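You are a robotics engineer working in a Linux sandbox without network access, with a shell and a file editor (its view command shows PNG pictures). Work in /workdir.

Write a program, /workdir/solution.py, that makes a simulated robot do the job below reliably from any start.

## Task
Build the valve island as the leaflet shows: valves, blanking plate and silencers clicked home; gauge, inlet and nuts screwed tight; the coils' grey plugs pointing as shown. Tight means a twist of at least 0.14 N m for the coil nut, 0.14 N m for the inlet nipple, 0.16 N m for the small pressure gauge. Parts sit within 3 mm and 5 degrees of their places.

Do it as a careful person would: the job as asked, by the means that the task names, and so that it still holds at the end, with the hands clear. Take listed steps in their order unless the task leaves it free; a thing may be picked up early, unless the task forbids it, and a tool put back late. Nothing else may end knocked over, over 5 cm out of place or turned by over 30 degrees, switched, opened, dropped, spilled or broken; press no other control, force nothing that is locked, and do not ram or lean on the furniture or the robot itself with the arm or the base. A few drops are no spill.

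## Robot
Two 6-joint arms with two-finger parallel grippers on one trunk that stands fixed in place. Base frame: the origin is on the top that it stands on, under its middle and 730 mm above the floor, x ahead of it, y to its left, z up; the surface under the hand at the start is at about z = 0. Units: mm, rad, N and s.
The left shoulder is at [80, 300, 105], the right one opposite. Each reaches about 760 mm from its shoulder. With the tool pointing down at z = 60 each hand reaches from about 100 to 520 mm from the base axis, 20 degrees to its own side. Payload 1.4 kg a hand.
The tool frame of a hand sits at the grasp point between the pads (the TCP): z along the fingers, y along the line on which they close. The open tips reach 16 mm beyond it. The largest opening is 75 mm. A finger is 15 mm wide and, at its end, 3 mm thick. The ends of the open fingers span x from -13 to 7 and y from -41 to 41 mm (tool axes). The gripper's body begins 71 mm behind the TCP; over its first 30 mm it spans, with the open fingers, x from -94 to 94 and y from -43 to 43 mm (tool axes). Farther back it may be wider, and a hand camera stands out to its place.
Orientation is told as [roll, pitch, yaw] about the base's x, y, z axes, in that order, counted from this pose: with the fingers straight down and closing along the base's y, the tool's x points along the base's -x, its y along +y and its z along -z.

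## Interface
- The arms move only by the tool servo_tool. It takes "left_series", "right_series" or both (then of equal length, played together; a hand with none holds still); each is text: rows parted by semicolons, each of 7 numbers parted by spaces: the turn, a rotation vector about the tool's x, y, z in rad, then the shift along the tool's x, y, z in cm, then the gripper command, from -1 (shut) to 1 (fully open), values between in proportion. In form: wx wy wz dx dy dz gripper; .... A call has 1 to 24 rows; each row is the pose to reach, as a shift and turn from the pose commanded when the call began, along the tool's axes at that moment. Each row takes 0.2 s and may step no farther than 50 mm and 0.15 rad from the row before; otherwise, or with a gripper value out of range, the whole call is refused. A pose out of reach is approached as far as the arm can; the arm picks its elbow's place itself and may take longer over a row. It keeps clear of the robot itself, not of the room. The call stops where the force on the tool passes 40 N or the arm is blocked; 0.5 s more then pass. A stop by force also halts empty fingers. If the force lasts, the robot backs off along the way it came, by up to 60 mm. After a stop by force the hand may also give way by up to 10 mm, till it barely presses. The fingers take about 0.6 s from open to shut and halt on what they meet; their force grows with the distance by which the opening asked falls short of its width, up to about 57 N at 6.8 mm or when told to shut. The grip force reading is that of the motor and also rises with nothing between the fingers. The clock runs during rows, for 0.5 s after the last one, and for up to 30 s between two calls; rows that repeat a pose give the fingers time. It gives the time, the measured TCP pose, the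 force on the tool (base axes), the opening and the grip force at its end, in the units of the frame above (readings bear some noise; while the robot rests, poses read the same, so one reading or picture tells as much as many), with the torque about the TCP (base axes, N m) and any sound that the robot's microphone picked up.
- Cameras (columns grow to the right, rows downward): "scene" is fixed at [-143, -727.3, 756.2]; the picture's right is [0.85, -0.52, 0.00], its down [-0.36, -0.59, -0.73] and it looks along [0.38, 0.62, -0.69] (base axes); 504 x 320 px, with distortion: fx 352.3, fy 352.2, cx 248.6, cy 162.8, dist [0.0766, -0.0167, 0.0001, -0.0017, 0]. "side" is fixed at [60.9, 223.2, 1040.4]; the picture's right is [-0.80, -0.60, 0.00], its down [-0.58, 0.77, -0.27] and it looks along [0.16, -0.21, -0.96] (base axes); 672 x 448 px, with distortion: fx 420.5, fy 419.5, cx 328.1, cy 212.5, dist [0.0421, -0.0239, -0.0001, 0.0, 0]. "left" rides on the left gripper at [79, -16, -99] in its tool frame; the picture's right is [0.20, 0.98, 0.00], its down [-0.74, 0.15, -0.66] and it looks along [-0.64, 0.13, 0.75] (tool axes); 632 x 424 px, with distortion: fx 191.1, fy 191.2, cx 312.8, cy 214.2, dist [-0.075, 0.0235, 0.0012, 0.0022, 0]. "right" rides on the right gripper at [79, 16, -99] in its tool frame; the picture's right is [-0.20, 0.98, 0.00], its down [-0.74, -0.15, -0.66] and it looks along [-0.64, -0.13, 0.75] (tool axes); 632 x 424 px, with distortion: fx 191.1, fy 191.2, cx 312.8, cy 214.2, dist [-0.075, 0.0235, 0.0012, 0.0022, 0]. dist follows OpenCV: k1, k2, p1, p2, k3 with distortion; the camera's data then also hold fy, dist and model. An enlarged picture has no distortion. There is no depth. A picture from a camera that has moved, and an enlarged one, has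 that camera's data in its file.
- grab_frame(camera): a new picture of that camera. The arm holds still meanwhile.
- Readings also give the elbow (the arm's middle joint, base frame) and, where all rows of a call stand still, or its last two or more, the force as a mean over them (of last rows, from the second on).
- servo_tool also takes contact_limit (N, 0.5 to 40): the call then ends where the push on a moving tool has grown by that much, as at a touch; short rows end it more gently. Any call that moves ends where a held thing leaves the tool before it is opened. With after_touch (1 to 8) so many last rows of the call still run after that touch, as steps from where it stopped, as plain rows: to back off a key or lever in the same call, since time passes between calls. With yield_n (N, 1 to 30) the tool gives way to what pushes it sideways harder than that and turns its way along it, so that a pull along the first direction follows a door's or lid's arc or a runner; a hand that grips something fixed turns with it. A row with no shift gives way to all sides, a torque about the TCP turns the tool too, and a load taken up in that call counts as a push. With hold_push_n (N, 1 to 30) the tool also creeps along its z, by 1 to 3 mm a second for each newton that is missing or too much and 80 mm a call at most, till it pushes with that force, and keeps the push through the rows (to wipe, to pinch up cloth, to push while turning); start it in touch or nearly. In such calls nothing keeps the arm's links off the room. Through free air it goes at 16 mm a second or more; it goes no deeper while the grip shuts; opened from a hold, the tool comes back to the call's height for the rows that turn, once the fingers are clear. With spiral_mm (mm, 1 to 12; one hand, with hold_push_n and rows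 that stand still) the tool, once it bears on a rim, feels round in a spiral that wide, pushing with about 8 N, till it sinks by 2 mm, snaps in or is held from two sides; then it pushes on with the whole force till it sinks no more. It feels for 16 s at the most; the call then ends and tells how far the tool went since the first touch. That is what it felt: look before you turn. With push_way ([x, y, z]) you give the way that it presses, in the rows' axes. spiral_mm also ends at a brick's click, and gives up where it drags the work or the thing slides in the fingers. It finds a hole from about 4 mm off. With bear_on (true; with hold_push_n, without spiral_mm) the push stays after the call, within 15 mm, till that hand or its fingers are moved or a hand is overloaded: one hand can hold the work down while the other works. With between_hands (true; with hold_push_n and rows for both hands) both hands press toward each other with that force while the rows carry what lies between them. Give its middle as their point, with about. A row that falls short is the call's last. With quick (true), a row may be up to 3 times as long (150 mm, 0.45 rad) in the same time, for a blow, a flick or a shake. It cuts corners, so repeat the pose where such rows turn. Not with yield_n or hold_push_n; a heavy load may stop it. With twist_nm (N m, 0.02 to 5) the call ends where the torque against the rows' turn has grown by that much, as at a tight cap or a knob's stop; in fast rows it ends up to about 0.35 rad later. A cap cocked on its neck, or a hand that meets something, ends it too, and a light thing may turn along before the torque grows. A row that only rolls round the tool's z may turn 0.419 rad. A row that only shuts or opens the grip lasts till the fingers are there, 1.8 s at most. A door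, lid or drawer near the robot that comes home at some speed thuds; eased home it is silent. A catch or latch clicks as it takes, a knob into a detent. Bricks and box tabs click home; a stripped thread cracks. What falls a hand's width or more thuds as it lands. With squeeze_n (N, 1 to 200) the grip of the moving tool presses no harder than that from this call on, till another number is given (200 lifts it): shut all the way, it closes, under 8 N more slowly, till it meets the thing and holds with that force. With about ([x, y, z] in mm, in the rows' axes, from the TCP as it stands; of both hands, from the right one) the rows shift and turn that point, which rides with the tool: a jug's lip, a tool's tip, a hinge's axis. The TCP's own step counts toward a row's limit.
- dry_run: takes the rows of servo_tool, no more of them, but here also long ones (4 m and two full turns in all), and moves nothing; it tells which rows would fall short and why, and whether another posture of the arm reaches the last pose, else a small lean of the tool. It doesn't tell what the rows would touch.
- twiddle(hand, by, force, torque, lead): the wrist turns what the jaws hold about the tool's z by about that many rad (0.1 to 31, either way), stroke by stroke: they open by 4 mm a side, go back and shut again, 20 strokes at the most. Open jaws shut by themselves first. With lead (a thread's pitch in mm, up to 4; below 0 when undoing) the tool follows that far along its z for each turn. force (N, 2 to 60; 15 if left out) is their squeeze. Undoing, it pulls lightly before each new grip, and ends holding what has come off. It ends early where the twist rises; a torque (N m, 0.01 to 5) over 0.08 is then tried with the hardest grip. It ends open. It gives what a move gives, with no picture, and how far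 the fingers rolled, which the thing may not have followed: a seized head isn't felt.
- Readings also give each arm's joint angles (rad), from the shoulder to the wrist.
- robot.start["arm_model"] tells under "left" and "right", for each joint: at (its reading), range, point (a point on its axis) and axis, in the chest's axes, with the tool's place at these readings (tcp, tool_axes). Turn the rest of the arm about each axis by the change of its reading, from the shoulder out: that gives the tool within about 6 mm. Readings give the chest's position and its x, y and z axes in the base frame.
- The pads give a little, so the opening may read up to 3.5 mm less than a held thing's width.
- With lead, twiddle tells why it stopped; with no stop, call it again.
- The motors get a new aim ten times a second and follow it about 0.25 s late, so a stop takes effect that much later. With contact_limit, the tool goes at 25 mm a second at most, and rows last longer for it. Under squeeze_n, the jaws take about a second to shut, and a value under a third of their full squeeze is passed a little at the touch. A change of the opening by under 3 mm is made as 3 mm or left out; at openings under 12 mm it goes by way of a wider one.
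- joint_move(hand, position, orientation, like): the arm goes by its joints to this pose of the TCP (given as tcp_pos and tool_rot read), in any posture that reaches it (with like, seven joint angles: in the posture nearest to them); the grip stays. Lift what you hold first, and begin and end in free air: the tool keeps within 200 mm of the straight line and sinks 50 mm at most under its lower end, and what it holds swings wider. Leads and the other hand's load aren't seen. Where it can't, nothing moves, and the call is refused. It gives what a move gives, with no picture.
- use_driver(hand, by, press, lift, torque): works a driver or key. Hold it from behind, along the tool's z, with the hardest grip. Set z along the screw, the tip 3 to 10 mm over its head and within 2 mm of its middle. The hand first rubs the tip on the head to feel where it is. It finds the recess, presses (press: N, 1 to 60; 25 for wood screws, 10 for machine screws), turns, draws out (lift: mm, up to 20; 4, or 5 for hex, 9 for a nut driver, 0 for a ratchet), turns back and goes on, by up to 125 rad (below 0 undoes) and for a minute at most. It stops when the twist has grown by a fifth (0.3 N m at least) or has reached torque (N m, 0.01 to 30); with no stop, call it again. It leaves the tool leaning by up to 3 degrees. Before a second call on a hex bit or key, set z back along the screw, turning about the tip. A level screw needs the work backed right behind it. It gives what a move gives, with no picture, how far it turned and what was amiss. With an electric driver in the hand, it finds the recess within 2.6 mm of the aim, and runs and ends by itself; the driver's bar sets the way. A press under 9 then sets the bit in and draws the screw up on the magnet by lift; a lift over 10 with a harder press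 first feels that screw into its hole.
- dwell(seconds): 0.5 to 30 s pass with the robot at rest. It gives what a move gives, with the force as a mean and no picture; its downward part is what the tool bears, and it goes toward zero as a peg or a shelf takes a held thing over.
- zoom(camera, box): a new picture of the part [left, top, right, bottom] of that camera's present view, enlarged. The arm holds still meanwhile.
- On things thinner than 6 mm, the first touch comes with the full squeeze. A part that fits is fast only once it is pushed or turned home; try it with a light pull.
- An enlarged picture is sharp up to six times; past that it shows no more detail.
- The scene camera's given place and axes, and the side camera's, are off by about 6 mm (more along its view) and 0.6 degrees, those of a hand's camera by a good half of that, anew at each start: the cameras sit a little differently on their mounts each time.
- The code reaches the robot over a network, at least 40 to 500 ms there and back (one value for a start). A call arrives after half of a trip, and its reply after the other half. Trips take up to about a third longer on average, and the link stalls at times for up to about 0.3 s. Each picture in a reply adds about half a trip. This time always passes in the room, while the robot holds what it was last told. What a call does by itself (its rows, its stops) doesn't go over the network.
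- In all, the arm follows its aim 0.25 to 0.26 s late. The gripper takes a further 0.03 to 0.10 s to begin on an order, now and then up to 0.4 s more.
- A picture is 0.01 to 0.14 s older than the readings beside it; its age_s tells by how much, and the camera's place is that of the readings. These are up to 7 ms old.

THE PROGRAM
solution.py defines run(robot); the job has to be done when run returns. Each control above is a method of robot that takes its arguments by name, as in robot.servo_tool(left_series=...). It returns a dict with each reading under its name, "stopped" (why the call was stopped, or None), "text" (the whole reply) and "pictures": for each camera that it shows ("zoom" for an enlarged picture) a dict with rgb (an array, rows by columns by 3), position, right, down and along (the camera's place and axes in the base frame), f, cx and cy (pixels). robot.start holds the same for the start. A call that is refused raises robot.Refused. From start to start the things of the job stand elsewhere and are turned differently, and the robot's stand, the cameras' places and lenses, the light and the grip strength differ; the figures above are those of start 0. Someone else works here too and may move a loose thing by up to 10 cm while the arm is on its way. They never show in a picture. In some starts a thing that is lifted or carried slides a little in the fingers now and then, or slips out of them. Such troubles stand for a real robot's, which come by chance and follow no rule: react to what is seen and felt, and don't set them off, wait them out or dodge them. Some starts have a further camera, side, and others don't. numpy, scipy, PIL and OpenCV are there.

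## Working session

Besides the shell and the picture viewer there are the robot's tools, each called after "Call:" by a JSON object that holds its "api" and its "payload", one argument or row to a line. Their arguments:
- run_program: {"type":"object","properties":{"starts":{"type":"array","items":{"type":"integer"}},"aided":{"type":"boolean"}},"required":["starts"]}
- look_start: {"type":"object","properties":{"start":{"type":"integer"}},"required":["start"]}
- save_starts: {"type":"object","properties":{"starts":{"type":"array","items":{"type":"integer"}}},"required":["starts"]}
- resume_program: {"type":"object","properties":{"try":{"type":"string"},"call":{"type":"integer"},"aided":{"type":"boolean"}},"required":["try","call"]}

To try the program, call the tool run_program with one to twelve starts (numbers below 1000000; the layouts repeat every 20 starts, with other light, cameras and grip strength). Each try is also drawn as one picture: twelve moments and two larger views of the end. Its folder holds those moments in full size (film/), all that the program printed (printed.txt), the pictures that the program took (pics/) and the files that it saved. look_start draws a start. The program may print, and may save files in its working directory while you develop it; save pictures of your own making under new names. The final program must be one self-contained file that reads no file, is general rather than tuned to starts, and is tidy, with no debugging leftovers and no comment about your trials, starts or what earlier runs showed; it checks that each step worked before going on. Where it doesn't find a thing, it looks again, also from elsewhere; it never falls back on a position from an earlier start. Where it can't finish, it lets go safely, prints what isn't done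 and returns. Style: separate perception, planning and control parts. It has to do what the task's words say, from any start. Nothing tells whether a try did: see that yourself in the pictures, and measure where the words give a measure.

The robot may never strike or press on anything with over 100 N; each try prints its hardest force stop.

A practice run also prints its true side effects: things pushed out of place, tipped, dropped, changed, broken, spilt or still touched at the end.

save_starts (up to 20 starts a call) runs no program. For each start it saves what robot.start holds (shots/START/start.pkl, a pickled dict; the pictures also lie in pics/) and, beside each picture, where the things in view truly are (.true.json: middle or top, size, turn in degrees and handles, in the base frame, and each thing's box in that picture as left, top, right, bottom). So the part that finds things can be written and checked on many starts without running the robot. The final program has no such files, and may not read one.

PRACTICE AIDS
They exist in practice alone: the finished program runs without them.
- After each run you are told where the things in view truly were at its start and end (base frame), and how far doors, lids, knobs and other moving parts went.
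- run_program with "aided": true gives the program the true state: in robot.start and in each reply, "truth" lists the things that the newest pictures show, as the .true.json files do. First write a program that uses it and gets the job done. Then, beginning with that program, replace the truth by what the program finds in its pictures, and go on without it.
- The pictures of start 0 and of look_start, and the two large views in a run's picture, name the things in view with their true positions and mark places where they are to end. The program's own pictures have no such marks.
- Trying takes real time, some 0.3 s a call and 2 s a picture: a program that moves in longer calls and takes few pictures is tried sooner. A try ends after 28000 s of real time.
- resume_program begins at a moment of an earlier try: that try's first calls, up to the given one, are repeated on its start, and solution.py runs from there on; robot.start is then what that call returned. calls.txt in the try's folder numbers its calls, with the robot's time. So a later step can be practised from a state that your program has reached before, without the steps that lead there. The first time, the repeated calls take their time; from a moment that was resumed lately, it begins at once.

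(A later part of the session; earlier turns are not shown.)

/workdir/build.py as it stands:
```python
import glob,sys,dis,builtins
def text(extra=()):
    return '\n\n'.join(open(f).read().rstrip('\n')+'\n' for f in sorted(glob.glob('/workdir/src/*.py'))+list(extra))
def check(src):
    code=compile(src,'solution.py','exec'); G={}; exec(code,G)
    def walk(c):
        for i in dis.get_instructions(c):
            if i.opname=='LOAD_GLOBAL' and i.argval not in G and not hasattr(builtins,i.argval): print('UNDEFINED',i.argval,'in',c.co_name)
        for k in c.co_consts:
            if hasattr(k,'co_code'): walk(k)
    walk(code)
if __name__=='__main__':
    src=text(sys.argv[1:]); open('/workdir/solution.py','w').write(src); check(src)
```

Call:
{"api": "resume_program", "payload": {
  "try": "runs/017_start30",
  "call": 152
}}

```text
start 30: the program crashed; ended at 487 s after 109 calls; force stops 0; side effects: none; picture: runs/018_start30/film.png
truly, at the start (base frame, mm): valve manifold middle [232.0, 6.0, 20.0], turned 139.0 degrees; solenoid coil middle [404.0, 426.0, 23.0], turned -50.0 degrees; solenoid coil middle [361.0, 363.0, 23.0], turned -162.0 degrees; solenoid coil middle [443.0, 278.0, 23.0], turned 3.0 degrees; blue valve middle [247.0, 237.0, 22.0], turned 166.0 degrees; coil nut middle [252.0, -191.0, 10.0], turned -171.0 degrees; red valve middle [205.0, 434.0, 22.0], turned 90.0 degrees; green valve middle [273.0, 310.0, 43.0], turned -90.0 degrees; coil nut middle [339.0, -393.0, 15.0], turned -5.0 degrees; blanking plate middle [443.0, -260.0, 17.0], turned -124.0 degrees; silencer middle [450.0, -414.0, 17.0], turned 82.0 degrees; silencer middle [422.0, -208.0, 17.0], turned 172.0 degrees; inlet nipple middle [338.0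, -235.0, 19.0], turned -5.0 degrees; small pressure gauge middle [286.0, -390.0, 27.0], turned 174.0 degrees; valve board middle [318.0, 310.0, 10.0], turned -90.0 degrees; fittings board middle [323.0, -324.0, 13.0], turned -84.0 degrees
truly, at the end (base frame, mm): valve manifold middle [217.0, 20.0, 20.0], turned 146.0 degrees; solenoid coil middle [404.0, 426.0, 23.0], turned -50.0 degrees; solenoid coil middle [361.0, 363.0, 23.0], turned -162.0 degrees; solenoid coil middle [443.0, 278.0, 23.0], turned 3.0 degrees; blue valve middle [247.0, 237.0, 22.0], turned 166.0 degrees; coil nut middle [252.0, -191.0, 10.0], turned -171.0 degrees; red valve middle [205.0, 434.0, 22.0], turned 90.0 degrees; coil nut middle [211.0, -161.0, 6.0], turned -68.0 degrees; green valve middle [273.0, 310.0, 43.0], turned -90.0 degrees; coil nut middle [339.0, -393.0, 15.0], turned -5.0 degrees; blanking plate middle [443.0, -260.0, 17.0], turned -124.0 degrees; silencer middle [450.0, -414.0, 17.0], turned 82.0 degrees; silencer middle [422.0, -208.0, 17.0], turned 172.0 degrees; inlet nipple middle [304.0, -231.0, 30.0], turned 30.0 degrees; small pressure gauge middle [318.0, -49.0, 42.0], turned -10.0 degrees; fittings board middle [323.0, -324.0, 13.0], turned -84.0 degrees
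Traceback (most recent call last):
  File "solution.py", line 2425, in run
    m=bring(cell,H,seat); F=Fitter(H,m); F.enter(); arm=m.arm
  File "solution.py", line 2363, in bring
    m=plan_for(cell,seat); H.pick(m)
                           ~~~~~~^^^
  File "solution.py", line 2169, in pick
    raise Lost(part)
<run_path>.Lost: the inlet nipple is not where it was
```

```bash
cd /workdir && cat runs/018_*/log.txt | cut -c1-170 | head -120
```

```text
plan gauge right True 2.1 39.7 [0.88 0.  ]
  refit 0.96 0.85 [-0.51 -0.18 -0.03] 0.6
  held 0.92 [-0.76  0.11  0.15] [ 0.1  -0.12 -0.02]
 sight [ 0.24  0.11 22.82] lean [0.76 0.3 ] | reckoned [-0.01  0.1  23.63] force [0.2 0.3 0.5]
 sight [-0.94  0.05  5.13] lean [0.67 0.14] | reckoned [-0.38 -0.23  4.82] force [0.4 0.8 6.2]
stroke 2.6 2.6 lag 10 0.06 9.3 39.5 
stroke 2.6 5.2 lag 6 0.07 6.5 39.5 
stroke 2.6 7.8 lag 6 0.06 6.1 39.5 
stroke 2.6 10.4 lag 6 0.05 6.9 39.1 
  held 0.88 [ 1.55  0.53 -1.53] [-0.01  0.18 -0.01]
 sight [ 0.43 -0.33  3.4 ] lean [-0.02 -0.02] | reckoned [0.27 1.44 2.34] force [ 0.   1.  -0.1]
stroke 2.6 13.0 lag 6 0.01 8.0 39.5 
stroke 2.6 15.6 lag 12 0.01 5.1 39.5 
stroke 2.6 18.2 lag 1 0.04 6.9 39.1 
stroke 2.6 20.8 lag 5 0.05 8.0 39.5 
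  held 0.88 [ 1.17  0.07 -1.67] [-0.46 -0.39  0.01]
 sight [ 0.44 -0.38  1.89] lean [-0.16  0.11] | reckoned [-0.36  0.09  0.24] force [2.8 0.  1.9]
stroke 2.6 23.4 lag 4 0.03 5.3 39.1 
stroke 2.6 26.0 lag 32 0.2 7.8 39.5 
  held 0.88 [-1.44 -0.32 -2.23] [-0.76 -0.52  0.01]
 sight [ 0.57 -0.51  1.27] lean [-0.3   0.26] | reckoned [-0.39 -0.96 -0.65] force [2.4 1.6 0.6]
stroke 0.8 26.8 lag 46 0.45 15.5 39.5 
  held 0.9 [-1.42 -0.24 -0.48] [-0.88 -0.4  -0.  ]
 sight [ 0.52 -0.33  1.11] lean [-0.16  0.23] | reckoned [ 0.39 -1.14  0.56] force [2.5 1.6 1.5]
stroke 0.8 27.6 lag 84 0.76 26.8 38.8 
  held 0.9 [-1.94  0.29 -0.72] [-0.85 -0.88  0.03]
 sight [ 0.56 -0.31  1.08] lean [-0.28  0.2 ] | reckoned [ 1.76 -1.23  0.43] force [0.7 1.  2. ]
stroke 0.9 28.5 lag 111 1.22 57.8 38.4 
  held 0.89 [-0.8  -0.04 -0.31] [-1.46 -1.83  0.02]
 sight [ 0.56 -0.37  1.05] lean [-0.22  0.34] | reckoned [ 0.52 -0.81  0.83] force [2.7 2.3 3.2]
[state s0 call 238 t 110 ]
plan inlet nipple right False 9.2 11.3 [52.38 37.5 ]
  refit 0.89 0.79 [ 0.5  -1.68 -2.9 ] 3.4
plan inlet nipple right True 2.8 11.3 [0.  0.3]
  refit 0.68 0.84 [-0.08  1.78 -4.93] 5.9
```

```bash
cd /workdir && wc -l src/* dev/* && cat build.py
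```

```text
     20 src/00_head.py
    153 src/10_geometry.py
    184 src/20_solids.py
    115 src/25_models.py
    105 src/27_kinds.py
    301 src/30_pictures.py
     87 src/35_calibration.py
    233 src/40_finding.py
    120 src/45_scene.py
    164 src/50_space.py
    268 src/55_grasps.py
    166 src/60_arm.py
    142 src/62_cell.py
    121 src/65_handling.py
     75 src/67_fitting.py
     75 dev/D.py
      3 dev/S.py
      0 dev/__pycache__
      2 dev/both.sh
     15 dev/c1.py
     23 dev/c2.py
     21 dev/c3.py
     38 dev/c4.py
    930 dev/cal_meta.pkl
     49 dev/core.py
     19 dev/dbg1.py
     11 dev/dbg2.py
     38 dev/e1.py
     87 dev/e2.py
     22 dev/e3.py
    102 dev/e4.py
      5 dev/e5.py
     25 dev/e6.py
     21 dev/e7.py
     48 dev/e8.py
    167 dev/fit.py
     16 dev/gmm.py
     57 dev/log.py
     48 dev/m_fin.py
     24 dev/m_man.py
     53 dev/m_parts.py
     32 dev/m_room.py
     52 dev/off.py
     38 dev/palette.py
      9 dev/pl.py
     26 dev/pt.py
     20 dev/rig.py
     49 dev/starts.pkl
     16 dev/t1.py
     26 dev/t2.py
     37 dev/t3.py
     24 dev/t4.py
     41 dev/x.py
   4523 totalwc: dev/__pycache__: Is a directory
```

```bash
cd /workdir && cat src/00_head.py src/10_geometry.py src/20_solids.py
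```

```text
"""Builds the valve island with two soft arms and their hand cameras.

Geometry    poses, solid models of the things, the arms' kinematics
Perception  fits the models to pictures, calibrates the arms, finds the parts
Planning    chooses grasps, regrasps and free paths
Control     moves the arms; picks, sets down, clicks in and screws in
Job         the leaflet's steps, each checked before the next

Lengths are in mm, angles in rad, forces in N.  A pose is a 4 x 4 matrix.
"""
from collections import Counter
from contextlib import suppress
from dataclasses import dataclass, field
from functools import cache, cached_property, lru_cache
from itertools import product

import cv2
import numpy as np
from scipy.spatial import ConvexHull, cKDTree
from scipy.spatial.transform import Rotation
# ======================================================================================
# Geometry: poses
# ======================================================================================

X, Y, Z = np.eye(3)


def norm(vectors):
    return np.linalg.norm(vectors, axis=-1)


def unit(vectors):
    vectors = np.asarray(vectors, float)
    return vectors / np.maximum(norm(vectors), 1e-12)[..., None]


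def pose(rotation=np.eye(3), position=(0, 0, 0)):
    rotation, position = np.asarray(rotation, float), np.asarray(position, float)
    result = np.zeros(np.broadcast_shapes(rotation.shape[:-2], position.shape[:-1]) + (4, 4))
    result[..., :3, :3], result[..., :3, 3], result[..., 3, 3] = rotation, position, 1
    return result


def shift(x, y, z):
    return pose(position=np.stack(np.broadcast_arrays(x, y, z), -1))


def turn(axis, angle=1.0):
    """The pose that turns by angle * axis, a rotation vector."""
    vector = np.asarray(angle, float)[..., None] * np.asarray(axis, float)
    matrix = Rotation.from_rotvec(vector.reshape(-1, 3)).as_matrix()
    return pose(matrix.reshape(vector.shape[:-1] + (3, 3)))


def inverse(poses):
    back = np.swapaxes(poses[..., :3, :3], -1, -2)
    return pose(back, -(back @ poses[..., :3, 3:])[..., 0])


def carry(poses, points):
    """Points of the inner frame, told in the outer one."""
    turned = np.asarray(points, float) @ np.swapaxes(poses[..., :3, :3], -1, -2)
    return turned + (poses[..., :3, 3] if poses.ndim == 2 else poses[..., None, :3, 3])


def as_step(poses):
    """Six numbers for a pose: its shift, then its rotation vector."""
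    vector = Rotation.from_matrix(poses[..., :3, :3].reshape(-1, 3, 3)).as_rotvec()
    return np.concatenate([poses[..., :3, 3], vector.reshape(poses.shape[:-2] + (3,))], -1)


def as_pose(steps):
    steps = np.asarray(steps, float)
    return pose(position=steps[..., :3]) @ turn(steps[..., 3:])


def between(first, second):
    return as_step(inverse(first) @ second)


def moved(poses, vector):
    """The poses shifted along the outer frame's axes."""
    return pose(position=vector) @ poses


def on_table(x, y, yaw, z=0.0):
    return shift(x, y, z) @ turn(Z, yaw)


def yaw_of(poses):
    return np.arctan2(poses[..., 1, 0], poses[..., 0, 0])


def tilt_of(poses):
    return np.arccos(np.clip(poses[..., 2, 2], -1, 1))


def aligning(first, second):
    """The shortest turn that takes one direction into the other."""
    first, second = unit(first), unit(second)
    axis = np.cross(first, second)
    if norm(axis) < 1e-6:
        axis = np.cross(first, X if abs(first[0]) < 0.9 else Y)
    return turn(unit(axis), np.arccos(np.clip(first @ second, -1, 1)))


def circle_steps(count):
    return 2 * np.pi * np.arange(count) / count


def sphere_points(count):
    z = 1 - (2 * np.arange(count) + 1) / count
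    angle = np.arange(count) * np.pi * (3 - np.sqrt(5))
    return np.c_[np.sqrt(1 - z * z)[:, None] * np.c_[np.cos(angle), np.sin(angle)], z]


# ======================================================================================
# Geometry: the arms
# ======================================================================================

# Joints, alike for both arms: heading, shoulder, elbow, wrist pitch, wrist yaw, roll.
SHOULDER = np.array([20.0, 0, 105])
UPPER_ARM = np.array([0.0, 0, 264])
FOREARM = np.array([-60.0, 0, 245])
WRIST = np.array([0.0, 0, 74])
HAND = np.array([44.0, 0, 166.25])
LINKS = [(Z, SHOULDER), (Y, UPPER_ARM), (Y, FOREARM), (Y, WRIST), (X, np.zeros(3)), (Z, HAND)]
JOINT_LOW = np.array([-2.5, -1.53, 0.04, -1.535, -1.53, -2.055])
JOINT_HIGH = np.array([2.5, 2.05, 3.05, 1.535, 1.53, 2.055])
TOOL_DOWN = turn(Y, np.pi)


def link_frames(foot, joints):
    """The frame at the far end of each link; the last one is the tool's."""
    frames = [pose(position=foot)]
    for index, (axis, link) in enumerate(LINKS):
        frames.append(frames[-1] @ turn(axis, joints[..., index]) @ pose(position=link))
    return frames[1:]


def forward(foot, joints):
    return link_frames(foot, joints)[-1]


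def backward(foot, tools):
    """Joints for tool poses, with the elbow up; NaN where the arm is too short."""
    wrist = tools[..., :3, 3] - tools[..., :3, :3] @ HAND - foot
    heading = np.arctan2(wrist[..., 1], wrist[..., 0])
    local = turn(Z, -heading) @ tools
    pitch = np.arctan2(local[..., 0, 2], local[..., 2, 2]) % (2 * np.pi)
    side = -np.arcsin(np.clip(local[..., 1, 2], -1, 1))
    roll = np.arctan2(local[..., 1, 0], local[..., 1, 1])
    out = np.hypot(wrist[..., 0], wrist[..., 1]) - SHOULDER[0] - WRIST[2] * np.sin(pitch)
    up = wrist[..., 2] - SHOULDER[2] - WRIST[2] * np.cos(pitch)
    upper, fore = norm(UPPER_ARM), norm(FOREARM)
    cosine = (out ** 2 + up ** 2 - upper ** 2 - fore ** 2) / (2 * upper * fore)
    bend = np.arccos(np.where(np.abs(cosine) < 1, cosine, np.nan))
    shoulder = np.arctan2(out, up) - np.arctan2(fore * np.sin(bend), upper + fore * np.cos(bend))
    elbow = bend - np.arctan2(FOREARM[0], FOREARM[2])
    return np.stack([heading, shoulder, elbow, pitch - shoulder - elbow, side, roll], -1)


def jacobian(foot, joints):
    """The tool's motion in base axes (shift, then turn) for each joint's."""
    frames = link_frames(foot, joints)
    origins = [np.asarray(foot)] + [frame[:3, 3] for frame in frames[:-1]]
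    axes = np.array([frame[:3, :3] @ axis for frame, (axis, _) in zip(frames, LINKS)])
    return np.r_[np.cross(axes, frames[-1][:3, 3] - origins).T, axes.T]


def joint_margin(joints):
    """How far the joints are from their nearest limit; below 0 when out of reach."""
    return np.nan_to_num(np.minimum(joints - JOINT_LOW, JOINT_HIGH - joints).min(-1), nan=-1.0)
# ======================================================================================
# Geometry: solid models
# ======================================================================================

# STEEL stands for all that has no colour of its own: polished metal, holes, print.
TABLE, WOOD, ALU, WHITE, GREY, BLACK, BRASS, RED, BLUE, GREEN, STEEL = range(11)


class Solid:
    """A convex piece of one material."""

    def __init__(self, corners, material):
        self.corners, self.material = np.asarray(corners, float), material
        hull = ConvexHull(self.corners)
        normals = hull.equations[:, :3]
        self.triangles, self.normals = self.corners[hull.simplices], normals
        self.planes = np.unique(hull.equations.round(5), axis=0)
        self.centre, self.volume = self.corners.mean(0), hull.volume
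        self.radius = norm(self.corners - self.centre).max()
        edges = {}
        for face, (corner_ids, others) in enumerate(zip(hull.simplices, hull.neighbors)):
            for opposite, other in enumerate(others):
                if other > face and normals[face] @ normals[other] < 0.9999:
                    edges[tuple(sorted(np.delete(corner_ids, opposite)))] = (face, other)
        self.edges = [(*self.corners[list(ends)], *normals[list(faces)])
                      for ends, faces in sorted(edges.items())]

    def depth(self, points):
        """How far points lie inside; outside, at most their distance, below 0."""
        return -(points @ self.planes[:, :3].T + self.planes[:, 3]).max(-1)

    def hides(self, points, eye, grown):
        hidden = np.zeros(len(points), bool)
        rays = eye - points
        along = np.clip(((self.centre - points) * rays).sum(1) / (rays * rays).sum(1), 0, 1)
        near = norm(points + along[:, None] * rays - self.centre) < self.radius + max(grown, 0)
        if near.any():
            gap = points[near] @ self.planes[:, :3].T + self.planes[:, 3] - grown
            rate = rays[near] @ self.planes[:, :3].T
            rate[np.abs(rate) < 1e-9] = 1e-9
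            enter = np.where(rate < 0, -gap / rate, 0).max(1).clip(0)
            hidden[near] = enter < np.where(rate > 0, -gap / rate, 1).min(1).clip(None, 1)
        return hidden


class Mark:
    """A flat convex patch on a face: a hole's mouth, a label."""

    def __init__(self, outline, place, material):
        self.outline, self.place, self.material = np.asarray(outline, float), place, material
        corners, normal = carry(place, np.c_[outline, np.zeros(len(outline))]), place[:3, 2]
        self.edges = [(*ends, normal, normal) for ends in zip(corners, np.roll(corners, -1, 0))]

    def covers(self, points):
        local = carry(inverse(self.place), points)
        planes = ConvexHull(self.outline).equations
        inside = (local[:, :2] @ planes[:, :2].T + planes[:, 2]).max(1) < 0
        return inside & (np.abs(local[:, 2]) < 0.3)


def ring(diameter, sides=24):
    angles = circle_steps(sides)
    return diameter / 2 * np.c_[np.cos(angles), np.sin(angles)]


def rectangle(x0, x1, y0, y1):
    return np.array([[x0, y0], [x1, y0], [x1, y1], [x0, y1]], float)


def loft(material, *levels):
    """The solid through outlines at heights: (outline, z), ..."""
    return Solid(np.vstack([np.c_[line, np.full(len(line), z)] for line, z in levels]), material)


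def prism(material, outline, bottom, top):
    return loft(material, (outline, bottom), (outline, top))


def lathe(material, *profile, at=(0, 0), sides=24):
    """The round solid with these (diameter, z) pairs."""
    return loft(material, *[(ring(diameter, sides) + at, z) for diameter, z in profile])


def disc(material, diameter, x, y, z, down=False):
    return Mark(ring(diameter, 20), shift(x, y, z) @ turn(X, np.pi * down), material)


class Shape:
    """Solids and marks that look the same `folds` times in a turn about z."""

    SIGHTS = sphere_points(150)
    SEEN_POINTS = 128

    def __init__(self, solids, marks=(), spacing=1.5, folds=1, counts=None):
        self.solids, self.marks, self.folds = solids, marks, folds
        self.corners = np.concatenate([solid.corners for solid in solids])
        volumes = [solid.volume for solid in solids]
        self.centre = np.average([solid.centre for solid in solids], 0, volumes)
        self.radius = norm(self.corners - self.centre).max()
        edges = np.array([edge for piece in [*solids, *marks] for edge in piece.edges])
        spans = edges[:, 1] - edges[:, 0]
        self.counts = np.ceil(norm(spans) / spacing).astype(int) if counts is None else counts
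        owner = np.repeat(np.arange(len(edges)), self.counts)
        share = np.concatenate([(np.arange(count) + 0.5) / count for count in self.counts])
        self.points = edges[owner, 0] + share[:, None] * spans[owner]
        self.tangents, self.lengths = unit(spans)[owner], (norm(spans) / self.counts)[owner]
        self.sides = edges[owner, 2:]
        bend = (self.sides[:, 0] * self.sides[:, 1]).sum(1)
        self.rounded = (bend > 0.9) & (bend < 0.9999)

    def hides(self, points, eye, grown=-0.15):
        hidden = np.zeros(len(points), bool)
        for solid in self.solids:
            hidden[~hidden] = solid.hides(points[~hidden], eye, grown)
        return hidden

    def depth(self, points):
        return np.max([solid.depth(points) for solid in self.solids], 0)

    def apart(self, first, second):
        """About how far the shape's points lie apart at two poses, look-alike turns aside."""
        change = inverse(first) @ second
        twist = np.arctan2(change[..., 1, 0] - change[..., 0, 1], change[..., 0, 0] + change[..., 1, 1])
        period = 2 * np.pi / self.folds
        angle = np.hypot(tilt_of(change), (twist + period / 2) % period - period / 2)
        centre = change[..., :3, :3] @ self.centre + change[..., :3, 3]
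        return np.hypot(norm(centre - self.centre), 0.7 * self.radius * angle)

    def unlike(self, places, distance, count):
        """The first poses that lie this far from all before them."""
        chosen, left = [], np.arange(len(places))
        while len(left) and len(chosen) < count:
            chosen.append(left[0])
            left = left[self.apart(places[left[0]], places[left]) > distance]
        return chosen

    def visible_edges(self, eye):
        facing = (self.sides * unit(eye - self.points)[:, None]).sum(2)
        shown = np.flatnonzero(np.where(self.rounded, facing.prod(1) < 0, facing.max(1) > 0.08))
        return shown[~self.hides(self.points[shown], eye)]

    def surface(self, count):
        """Evenly spread surface points, their normals and materials, and the area of each."""
        triangles = np.concatenate([solid.triangles for solid in self.solids])
        normals = np.concatenate([solid.normals for solid in self.solids])
        materials = np.concatenate([[s.material] * len(s.triangles) for s in self.solids])
        areas = norm(np.cross(*np.swapaxes(triangles[:, 1:] - triangles[:, :1], 0, 1))) / 2
        chosen = np.searchsorted(areas.cumsum(), (np.arange(count) + 0.5) / count * areas.sum())
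        u, v = (np.arange(count)[:, None] * [0.754877666, 0.569840291] % 1).T
        shares = np.c_[1 - np.sqrt(u), np.sqrt(u) * (1 - v), np.sqrt(u) * v]
        points, materials = (shares[..., None] * triangles[chosen]).sum(1), materials[chosen]
        for mark in self.marks:
            materials[mark.covers(points)] = mark.material
        return points, normals[chosen], materials, areas.sum() / count

    @cached_property
    def outline(self):
        """Few points that span the shape: its hull's corners and some of its surface."""
        corners = self.corners[ConvexHull(self.corners).vertices]
        return np.r_[corners[::1 + len(corners) // 40], self.surface(30)[0]]

    @cached_property
    def looks(self):
        """For each of SIGHTS: points spread over what is seen, their materials, its area."""
        points, normals, materials, area = self.surface(2500)
        seen, areas = [], []
        for sight in self.SIGHTS:
            weights = (normals @ sight).clip(0)
            front = np.flatnonzero(weights)
            lifted = points[front] + 0.3 * normals[front]
            weights[front[self.hides(lifted, self.centre + 200 * sight)]] = 0
            spread = (np.arange(self.SEEN_POINTS) + 0.5) / self.SEEN_POINTS * weights.sum()
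            seen.append(np.searchsorted(weights.cumsum(), spread))
            areas.append(weights.sum() * area)
        seen = np.array(seen)
        return points[seen].astype(np.float32), materials[seen], np.array(areas)


def joined(pieces):
    """One shape of several (shape, pose)."""
    return Shape([Solid(carry(place, solid.corners), solid.material)
                  for shape, place in pieces for solid in shape.solids],
                 [Mark(mark.outline, place @ mark.place, mark.material)
                  for shape, place in pieces for mark in shape.marks], spacing=2.0)
```

```bash
cd /workdir && cat src/25_models.py src/27_kinds.py
```

```text
TOP, STUD_TOP = 32.0, 40.0
STATIONS = (-75.0, -33.0, 9.0, 51.0)
GAUGE_PORT, SILENCER_PORT, INLET_PORT = -122.0, 88.0, 124.0


def manifold_shape():
    places = [(x, y) for x in STATIONS for y in (-15, 15)]
    studs = [lathe(BRASS, (7.95, TOP), (7.95, 38.6), (5.8, STUD_TOP), at=at, sides=16) for at in places]
    ports = [disc(STEEL, size, x, y, TOP) for size, x, y in
             [(11.2, GAUGE_PORT, 0), (14.5, INLET_PORT, 0),
              (6.8, SILENCER_PORT, -21), (6.8, SILENCER_PORT, 21)]]
    tag = Mark(rectangle(112.1, 136.1, -32, -14.1), shift(0, 0, TOP), BLUE)
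    return Shape([prism(ALU, rectangle(-145.5, 145.5, -49.5, 49.5), 0.5, 6),
                  prism(ALU, rectangle(-141.55, 141.55, -33.55, 33.55), 6, TOP - 0.2), *studs],
                 [tag, *ports], 4)


MANIFOLD = manifold_shape()


def board_shape(*fixtures):
    label = Mark(rectangle(-126.5, -115.3, -40.5, 40.5), shift(0, 0, BOARD_TOP), WHITE)
    return Shape([prism(WOOD, rectangle(-129.7, 129.7, -124.7, 124.7), 0, BOARD_TOP), *fixtures],
                 [label], 4)


BOARD_TOP = 9.0
VALVE_BOARD = board_shape(*[lathe(BLACK, (7, BOARD_TOP), (7, 18.5), at=(55, y), sides=12)
                            for y in (-70, 0, 70)])
FITTINGS_BOARD = board_shape(prism(BLACK, rectangle(42.3, 68, -94.7, 94.7), BOARD_TOP, 24.6),
                             *[lathe(BLACK, (5.8, BOARD_TOP), (5.8, 16.5), at=(-55, y), sides=12)
                               for y in (-20, 30, 80)])
LEAFLET = Shape([Solid([(x, y, z) for x, z in ((0, 1), (149, 259), (149, 1)) for y in (-210, 210)],
                       WHITE)], spacing=6)
TABLE_DEPTH, TABLE_WIDTH = 760.0, 1232.0
TABLE_TOP = Shape([prism(TABLE, rectangle(-TABLE_DEPTH, 0, -TABLE_WIDTH / 2, TABLE_WIDTH / 2), -1, 0)],
                  spacing=15)


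def block(x0, x1, y0, y1, height):
    return Shape([prism(BLACK, rectangle(x0, x1, y0, y1), 0, height)], spacing=1000)


POLE = Shape([lathe(BLACK, (100, 0), (100, 900), sides=12)], spacing=1000)
FOOT_PLATE, PARKED_ARM = block(-80, 60, -105, 105, 12), block(-60, 300, -90, 90, 600)
WALLS = [block(-1100, 300, *sorted([side * (TABLE_WIDTH / 2 - 10), side * 1000]), 900) for side in (1, -1)]


def hexagon(across_flats):
    return ring(across_flats / np.cos(np.pi / 6), 6)


def valve_shape(colour):
    fittings = [lathe(STEEL, (9, 29.8), (9, 37), at=(0, y), sides=16) for y in (-8.9, -21.9)]
    label = Mark(rectangle(-8, 8, 13, 22), shift(0, -28.75, 0) @ turn(X, np.pi / 2), WHITE)
    return Shape([prism(colour, rectangle(-12.1, 12.1, -28.75, 28.75), 0.2, 29.8),
                  lathe(STEEL, (8.9, 29.8), (8.9, 58), at=(0, STEM), sides=16),
                  lathe(STEEL, (7.3, 58), (7.3, 67), at=(0, STEM), sides=16), *fittings],
                 [label, *[disc(STEEL, 8.8, 0, y, 0.2, down=True) for y in (-15, 15)]])


STEM, VALVE_HEIGHT, COIL_HEIGHT = 14.1, 30.0, 28.0
COIL = Shape([prism(BLACK, rectangle(-11.5, 11.5, -13.45, 13.45), 0.55, 27.45),
              prism(GREY, rectangle(-8.65, 8.65, 13.45, 29.2), 6.55, 25.05),
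              lathe(BRASS, (3.9, 25.05), (3.9, 26), at=(0, 22), sides=16)],
             [disc(STEEL, 10, 0, 0, 27.45), disc(STEEL, 10, 0, 0, 0.55, down=True)])
PLATE = Shape([prism(BLACK, rectangle(-12.1, 12.1, -28.7, 28.7), 0.35, 15.65)],
              [disc(STEEL, 8.8, 0, y, 0.35, down=True) for y in (-15, 15)], folds=2)
NUT = Shape([lathe(BRASS, (20.45, 0.2), (20.45, 11.8))],
            [disc(STEEL, 9.6, 0, 0, 11.8), disc(STEEL, 9.6, 0, 0, 0.2, down=True)], folds=1000)
SILENCER = Shape([lathe(BLACK, (5.7, 0.5), (5.7, 11.7), sides=16),
                  lathe(BLACK, (15.3, 11.7), (15.3, 17.5)),
                  lathe(WHITE, (14.85, 17.5), (14.85, 47.4), (10.95, 49.5))], folds=1000)
NIPPLE = Shape([lathe(BRASS, (12.9, 0.2), (12.9, 8.55)), prism(BRASS, hexagon(19.95), 8.55, 21.1),
                lathe(BRASS, (11.3, 21.1), (11.3, 31.9)), lathe(BRASS, (8.8, 31.9), (8.8, 34.8)),
                lathe(BRASS, (11.3, 34.8), (11.3, 40.7), (8.6, 41.8))],
               [disc(STEEL, 7, 0, 0, 41.8)], folds=6)
GAUGE = Shape([lathe(BRASS, (9.1, 0.1), (9.1, 8.5), sides=16), prism(BRASS, hexagon(13.8), 8.5, 14.9),
               lathe(BLACK, (35.9, 14.9), (39.7, 17.1), (39.7, 34.1), (36.1, 35.15), sides=36)],
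              [Mark(ring(35.9, 36), shift(0, 0, 35.15), WHITE)], folds=1000)


def finger_solids(gap):
    def level(side, back, front, inner, outer, z):
        return rectangle(back, front, *sorted(side * (gap / 2 + np.array([inner, outer])))), z
    levels = [(-7.7, 4, 0.2, 3.4, 16), (-24.8, 3.9, 0.35, 5.4, -4.7), (-66.8, 4.3, 3.4, 22.8, -48)]
    return [loft(BLACK, level(side, *levels[k]), level(side, *levels[k + 1]))
            for side in (-1, 1) for k in (0, 1)]


def finger_outline(gap):
    """The fingers as their camera sees them: by their outline alone."""
    shape = Shape(finger_solids(gap), spacing=1.0)
    shape.rounded[:] = True
    return shape


def hand_shape(gap, side):
    """Fingers, their roots, the rails, the motor, and the camera on its stalk."""
    def root(sign):
        span = sorted(sign * (gap / 2 + np.array([0, 24])))
        return prism(BLACK, rectangle(-95, 4, *span), -63, -46)
    lens = np.array([80, -16 * side, -103])
    cube = [lens + 19 * np.array(way) for way in (*np.eye(3), *-np.eye(3))]
    cube += [lens + [0, y, 0] + 16 * way for y in (-12, 12) for way in (X, -X, Z, -Z)]
    stalk = [end + 5 * way for end in (lens, [-20, 0, -112]) for way in (Y, -Y, Z, -Z)]
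    return Shape([*finger_solids(gap), root(-1), root(1),
                  prism(BLACK, rectangle(-94, 4, -43, 43), -82, -62),
                  lathe(BLACK, (60, -190), (60, -82), at=(-44, 0), sides=8),
                  Solid(cube, BLACK), Solid(stalk, BLACK)], spacing=9.0)


@lru_cache(20)
def hand_in_view(gap):
    return Shape(hand_shape(gap, 1).solids[:-2], spacing=1000)
# ======================================================================================
# Geometry: the kinds of parts, and where the leaflet puts them
# ======================================================================================

@dataclass(eq=False)
class Kind:
    name: str
    shape: Shape
    colours: tuple                    # the materials that give it away from afar
    ups: list                         # its directions that point up when it rests
    stands: list                      # those of them in which it may be set down
    slack: float                      # the tilt from which it settles into them by itself
    grips: list                       # (point, closing direction, width)
    twins: list = ()                  # turns that change its looks but little


def half_turns(centre, *axes):
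    return [shift(*centre) @ turn(axis, np.pi) @ inverse(shift(*centre)) for axis in axes]


def all_round(height, width, count=12):
    return [((0, 0, height), turn(Z, angle / 2)[:3, 1], width) for angle in circle_steps(count)]


def valve_kind(name, colour):
    grips = [((0, y, 18), X, 24.2) for y in (-12, 0, 12)] + [((0, 0, z), Y, 57.5) for z in (15, 20)]
    return Kind(name, valve_shape(colour), (colour,), [Z, X, -X, Y, -Y], [Z, X, -X], 0.26,
                [*grips, ((0, STEM, 45), Y, 8.9)], half_turns((0, 0, 15), X, Y, Z))


BLUE_VALVE, RED_VALVE, GREEN_VALVE = (valve_kind(f"{name} valve", colour) for name, colour
                                      in (("blue", BLUE), ("red", RED), ("green", GREEN)))
COIL_KIND = Kind("coil", COIL, (BLACK,), [Z, X, -X, -Z, Y], [Z, X, -X, Y], 0.26,
                 [((0, 0, 14), X, 23), ((0, 0, 19), X, 23), ((0, 7.875, 17), Y, 42.65),
                  ((0, -5, 14), Z, 26.9)],
                 half_turns((0, 0, 14), Y))
PLATE_KIND = Kind("blanking plate", PLATE, (BLACK,), [Z, X, -Z], [Z, X], 0.3,
                  [((0, 0, z), Y, 57.4) for z in (4, 8, 12)] + [((0, y, 9), X, 24.2) for y in (-12, 0, 12)]
                  + [((0, 0, 8), Z, 15.3)], half_turns((0, 0, 8), Y))
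NUT_KIND = Kind("coil nut", NUT, (BRASS,), [Z, X], [Z, -Z], 0.4,
                [*all_round(7, 20.45), ((0, 0, 6), Z, 11.6)])
SILENCER_KIND = Kind("silencer", SILENCER, (WHITE,), [X], [X], 0.0,
                     all_round(30, 14.85) + all_round(39, 14.85))
NIPPLE_KIND = Kind("inlet nipple", NIPPLE, (BRASS,), [Y, Z], [Z, Y], 0.0,
                   all_round(29, 11.3) + all_round(15, 19.95, 3), half_turns((0, 0, 17), X))
GAUGE_LEANING = unit([0.73, 0, 0.68])
GAUGE_KIND = Kind("gauge", GAUGE, (WHITE, BLACK), [Z, GAUGE_LEANING, X, -Z], [GAUGE_LEANING, X], 0.13,
                  all_round(26, 39.7))


@dataclass(eq=False)
class Seat:
    """Where a part belongs, in the manifold's frame, and how it gets there."""

    kind: Kind
    at: tuple
    way: str                          # "screw", "click" or "slide"
    travel: float                     # from the first touch to home
    lean: float                       # the most by which the tool may lean from the part's axis
    torque: float = 0.0               # N m that count as tight

    @property
    def centred(self):
        return shift(*self.at)

    @cached_property
    def turns(self):
        """The turns of the part at its seat that are all as good."""
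        turns = turn(Z, circle_steps(24 if self.way == "screw" else min(self.kind.shape.folds, 24)))
        return np.r_[turns, turns @ half_turns((0, 0, 6), X)[0]] if self.kind is NUT_KIND else turns


# The leaflet's steps, in its order.  Stems and grey plugs point away from the blue tag.
VALVE_STATIONS = [STATIONS[index] for index in (0, 1, 3)]
SEATS = [
    Seat(GAUGE_KIND, (GAUGE_PORT, 0, TOP - 8.5), "screw", 8.5, 0.0, 0.16),
    Seat(NIPPLE_KIND, (INLET_PORT, 0, TOP - 8.55), "screw", 8.55, 0.0, 0.14),
    *[Seat(SILENCER_KIND, (SILENCER_PORT, y, TOP - 11.7), "click", 11.2, 0.95) for y in (21, -21)],
    Seat(BLUE_VALVE, (STATIONS[0], 0, TOP), "click", 8, 0.3),
    Seat(RED_VALVE, (STATIONS[1], 0, TOP), "click", 8, 0.3),
    Seat(PLATE_KIND, (STATIONS[2], 0, TOP), "click", 8, 0.3),
    Seat(GREEN_VALVE, (STATIONS[3], 0, TOP), "click", 8, 0.3),
    *[Seat(COIL_KIND, (x, STEM, TOP + VALVE_HEIGHT), "slide", 37, 0.45) for x in VALVE_STATIONS],
    *[Seat(NUT_KIND, (x, STEM, TOP + VALVE_HEIGHT + COIL_HEIGHT), "screw", 9, 0.0, 0.14)
      for x in VALVE_STATIONS],
]
NEEDED = Counter(seat.kind for seat in SEATS)


@dataclass(eq=False)
class Thing:
    """A shape at a pose.  Parts have a kind; they are loose, held or fitted."""

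    shape: Shape
    place: np.ndarray
    kind: Kind = None
    state: str = "loose"
    seat: Seat = None

    @property
    def centre(self):
        return carry(self.place, self.shape.centre)

    def __iter__(self):
        return iter((self.shape, self.place))
```

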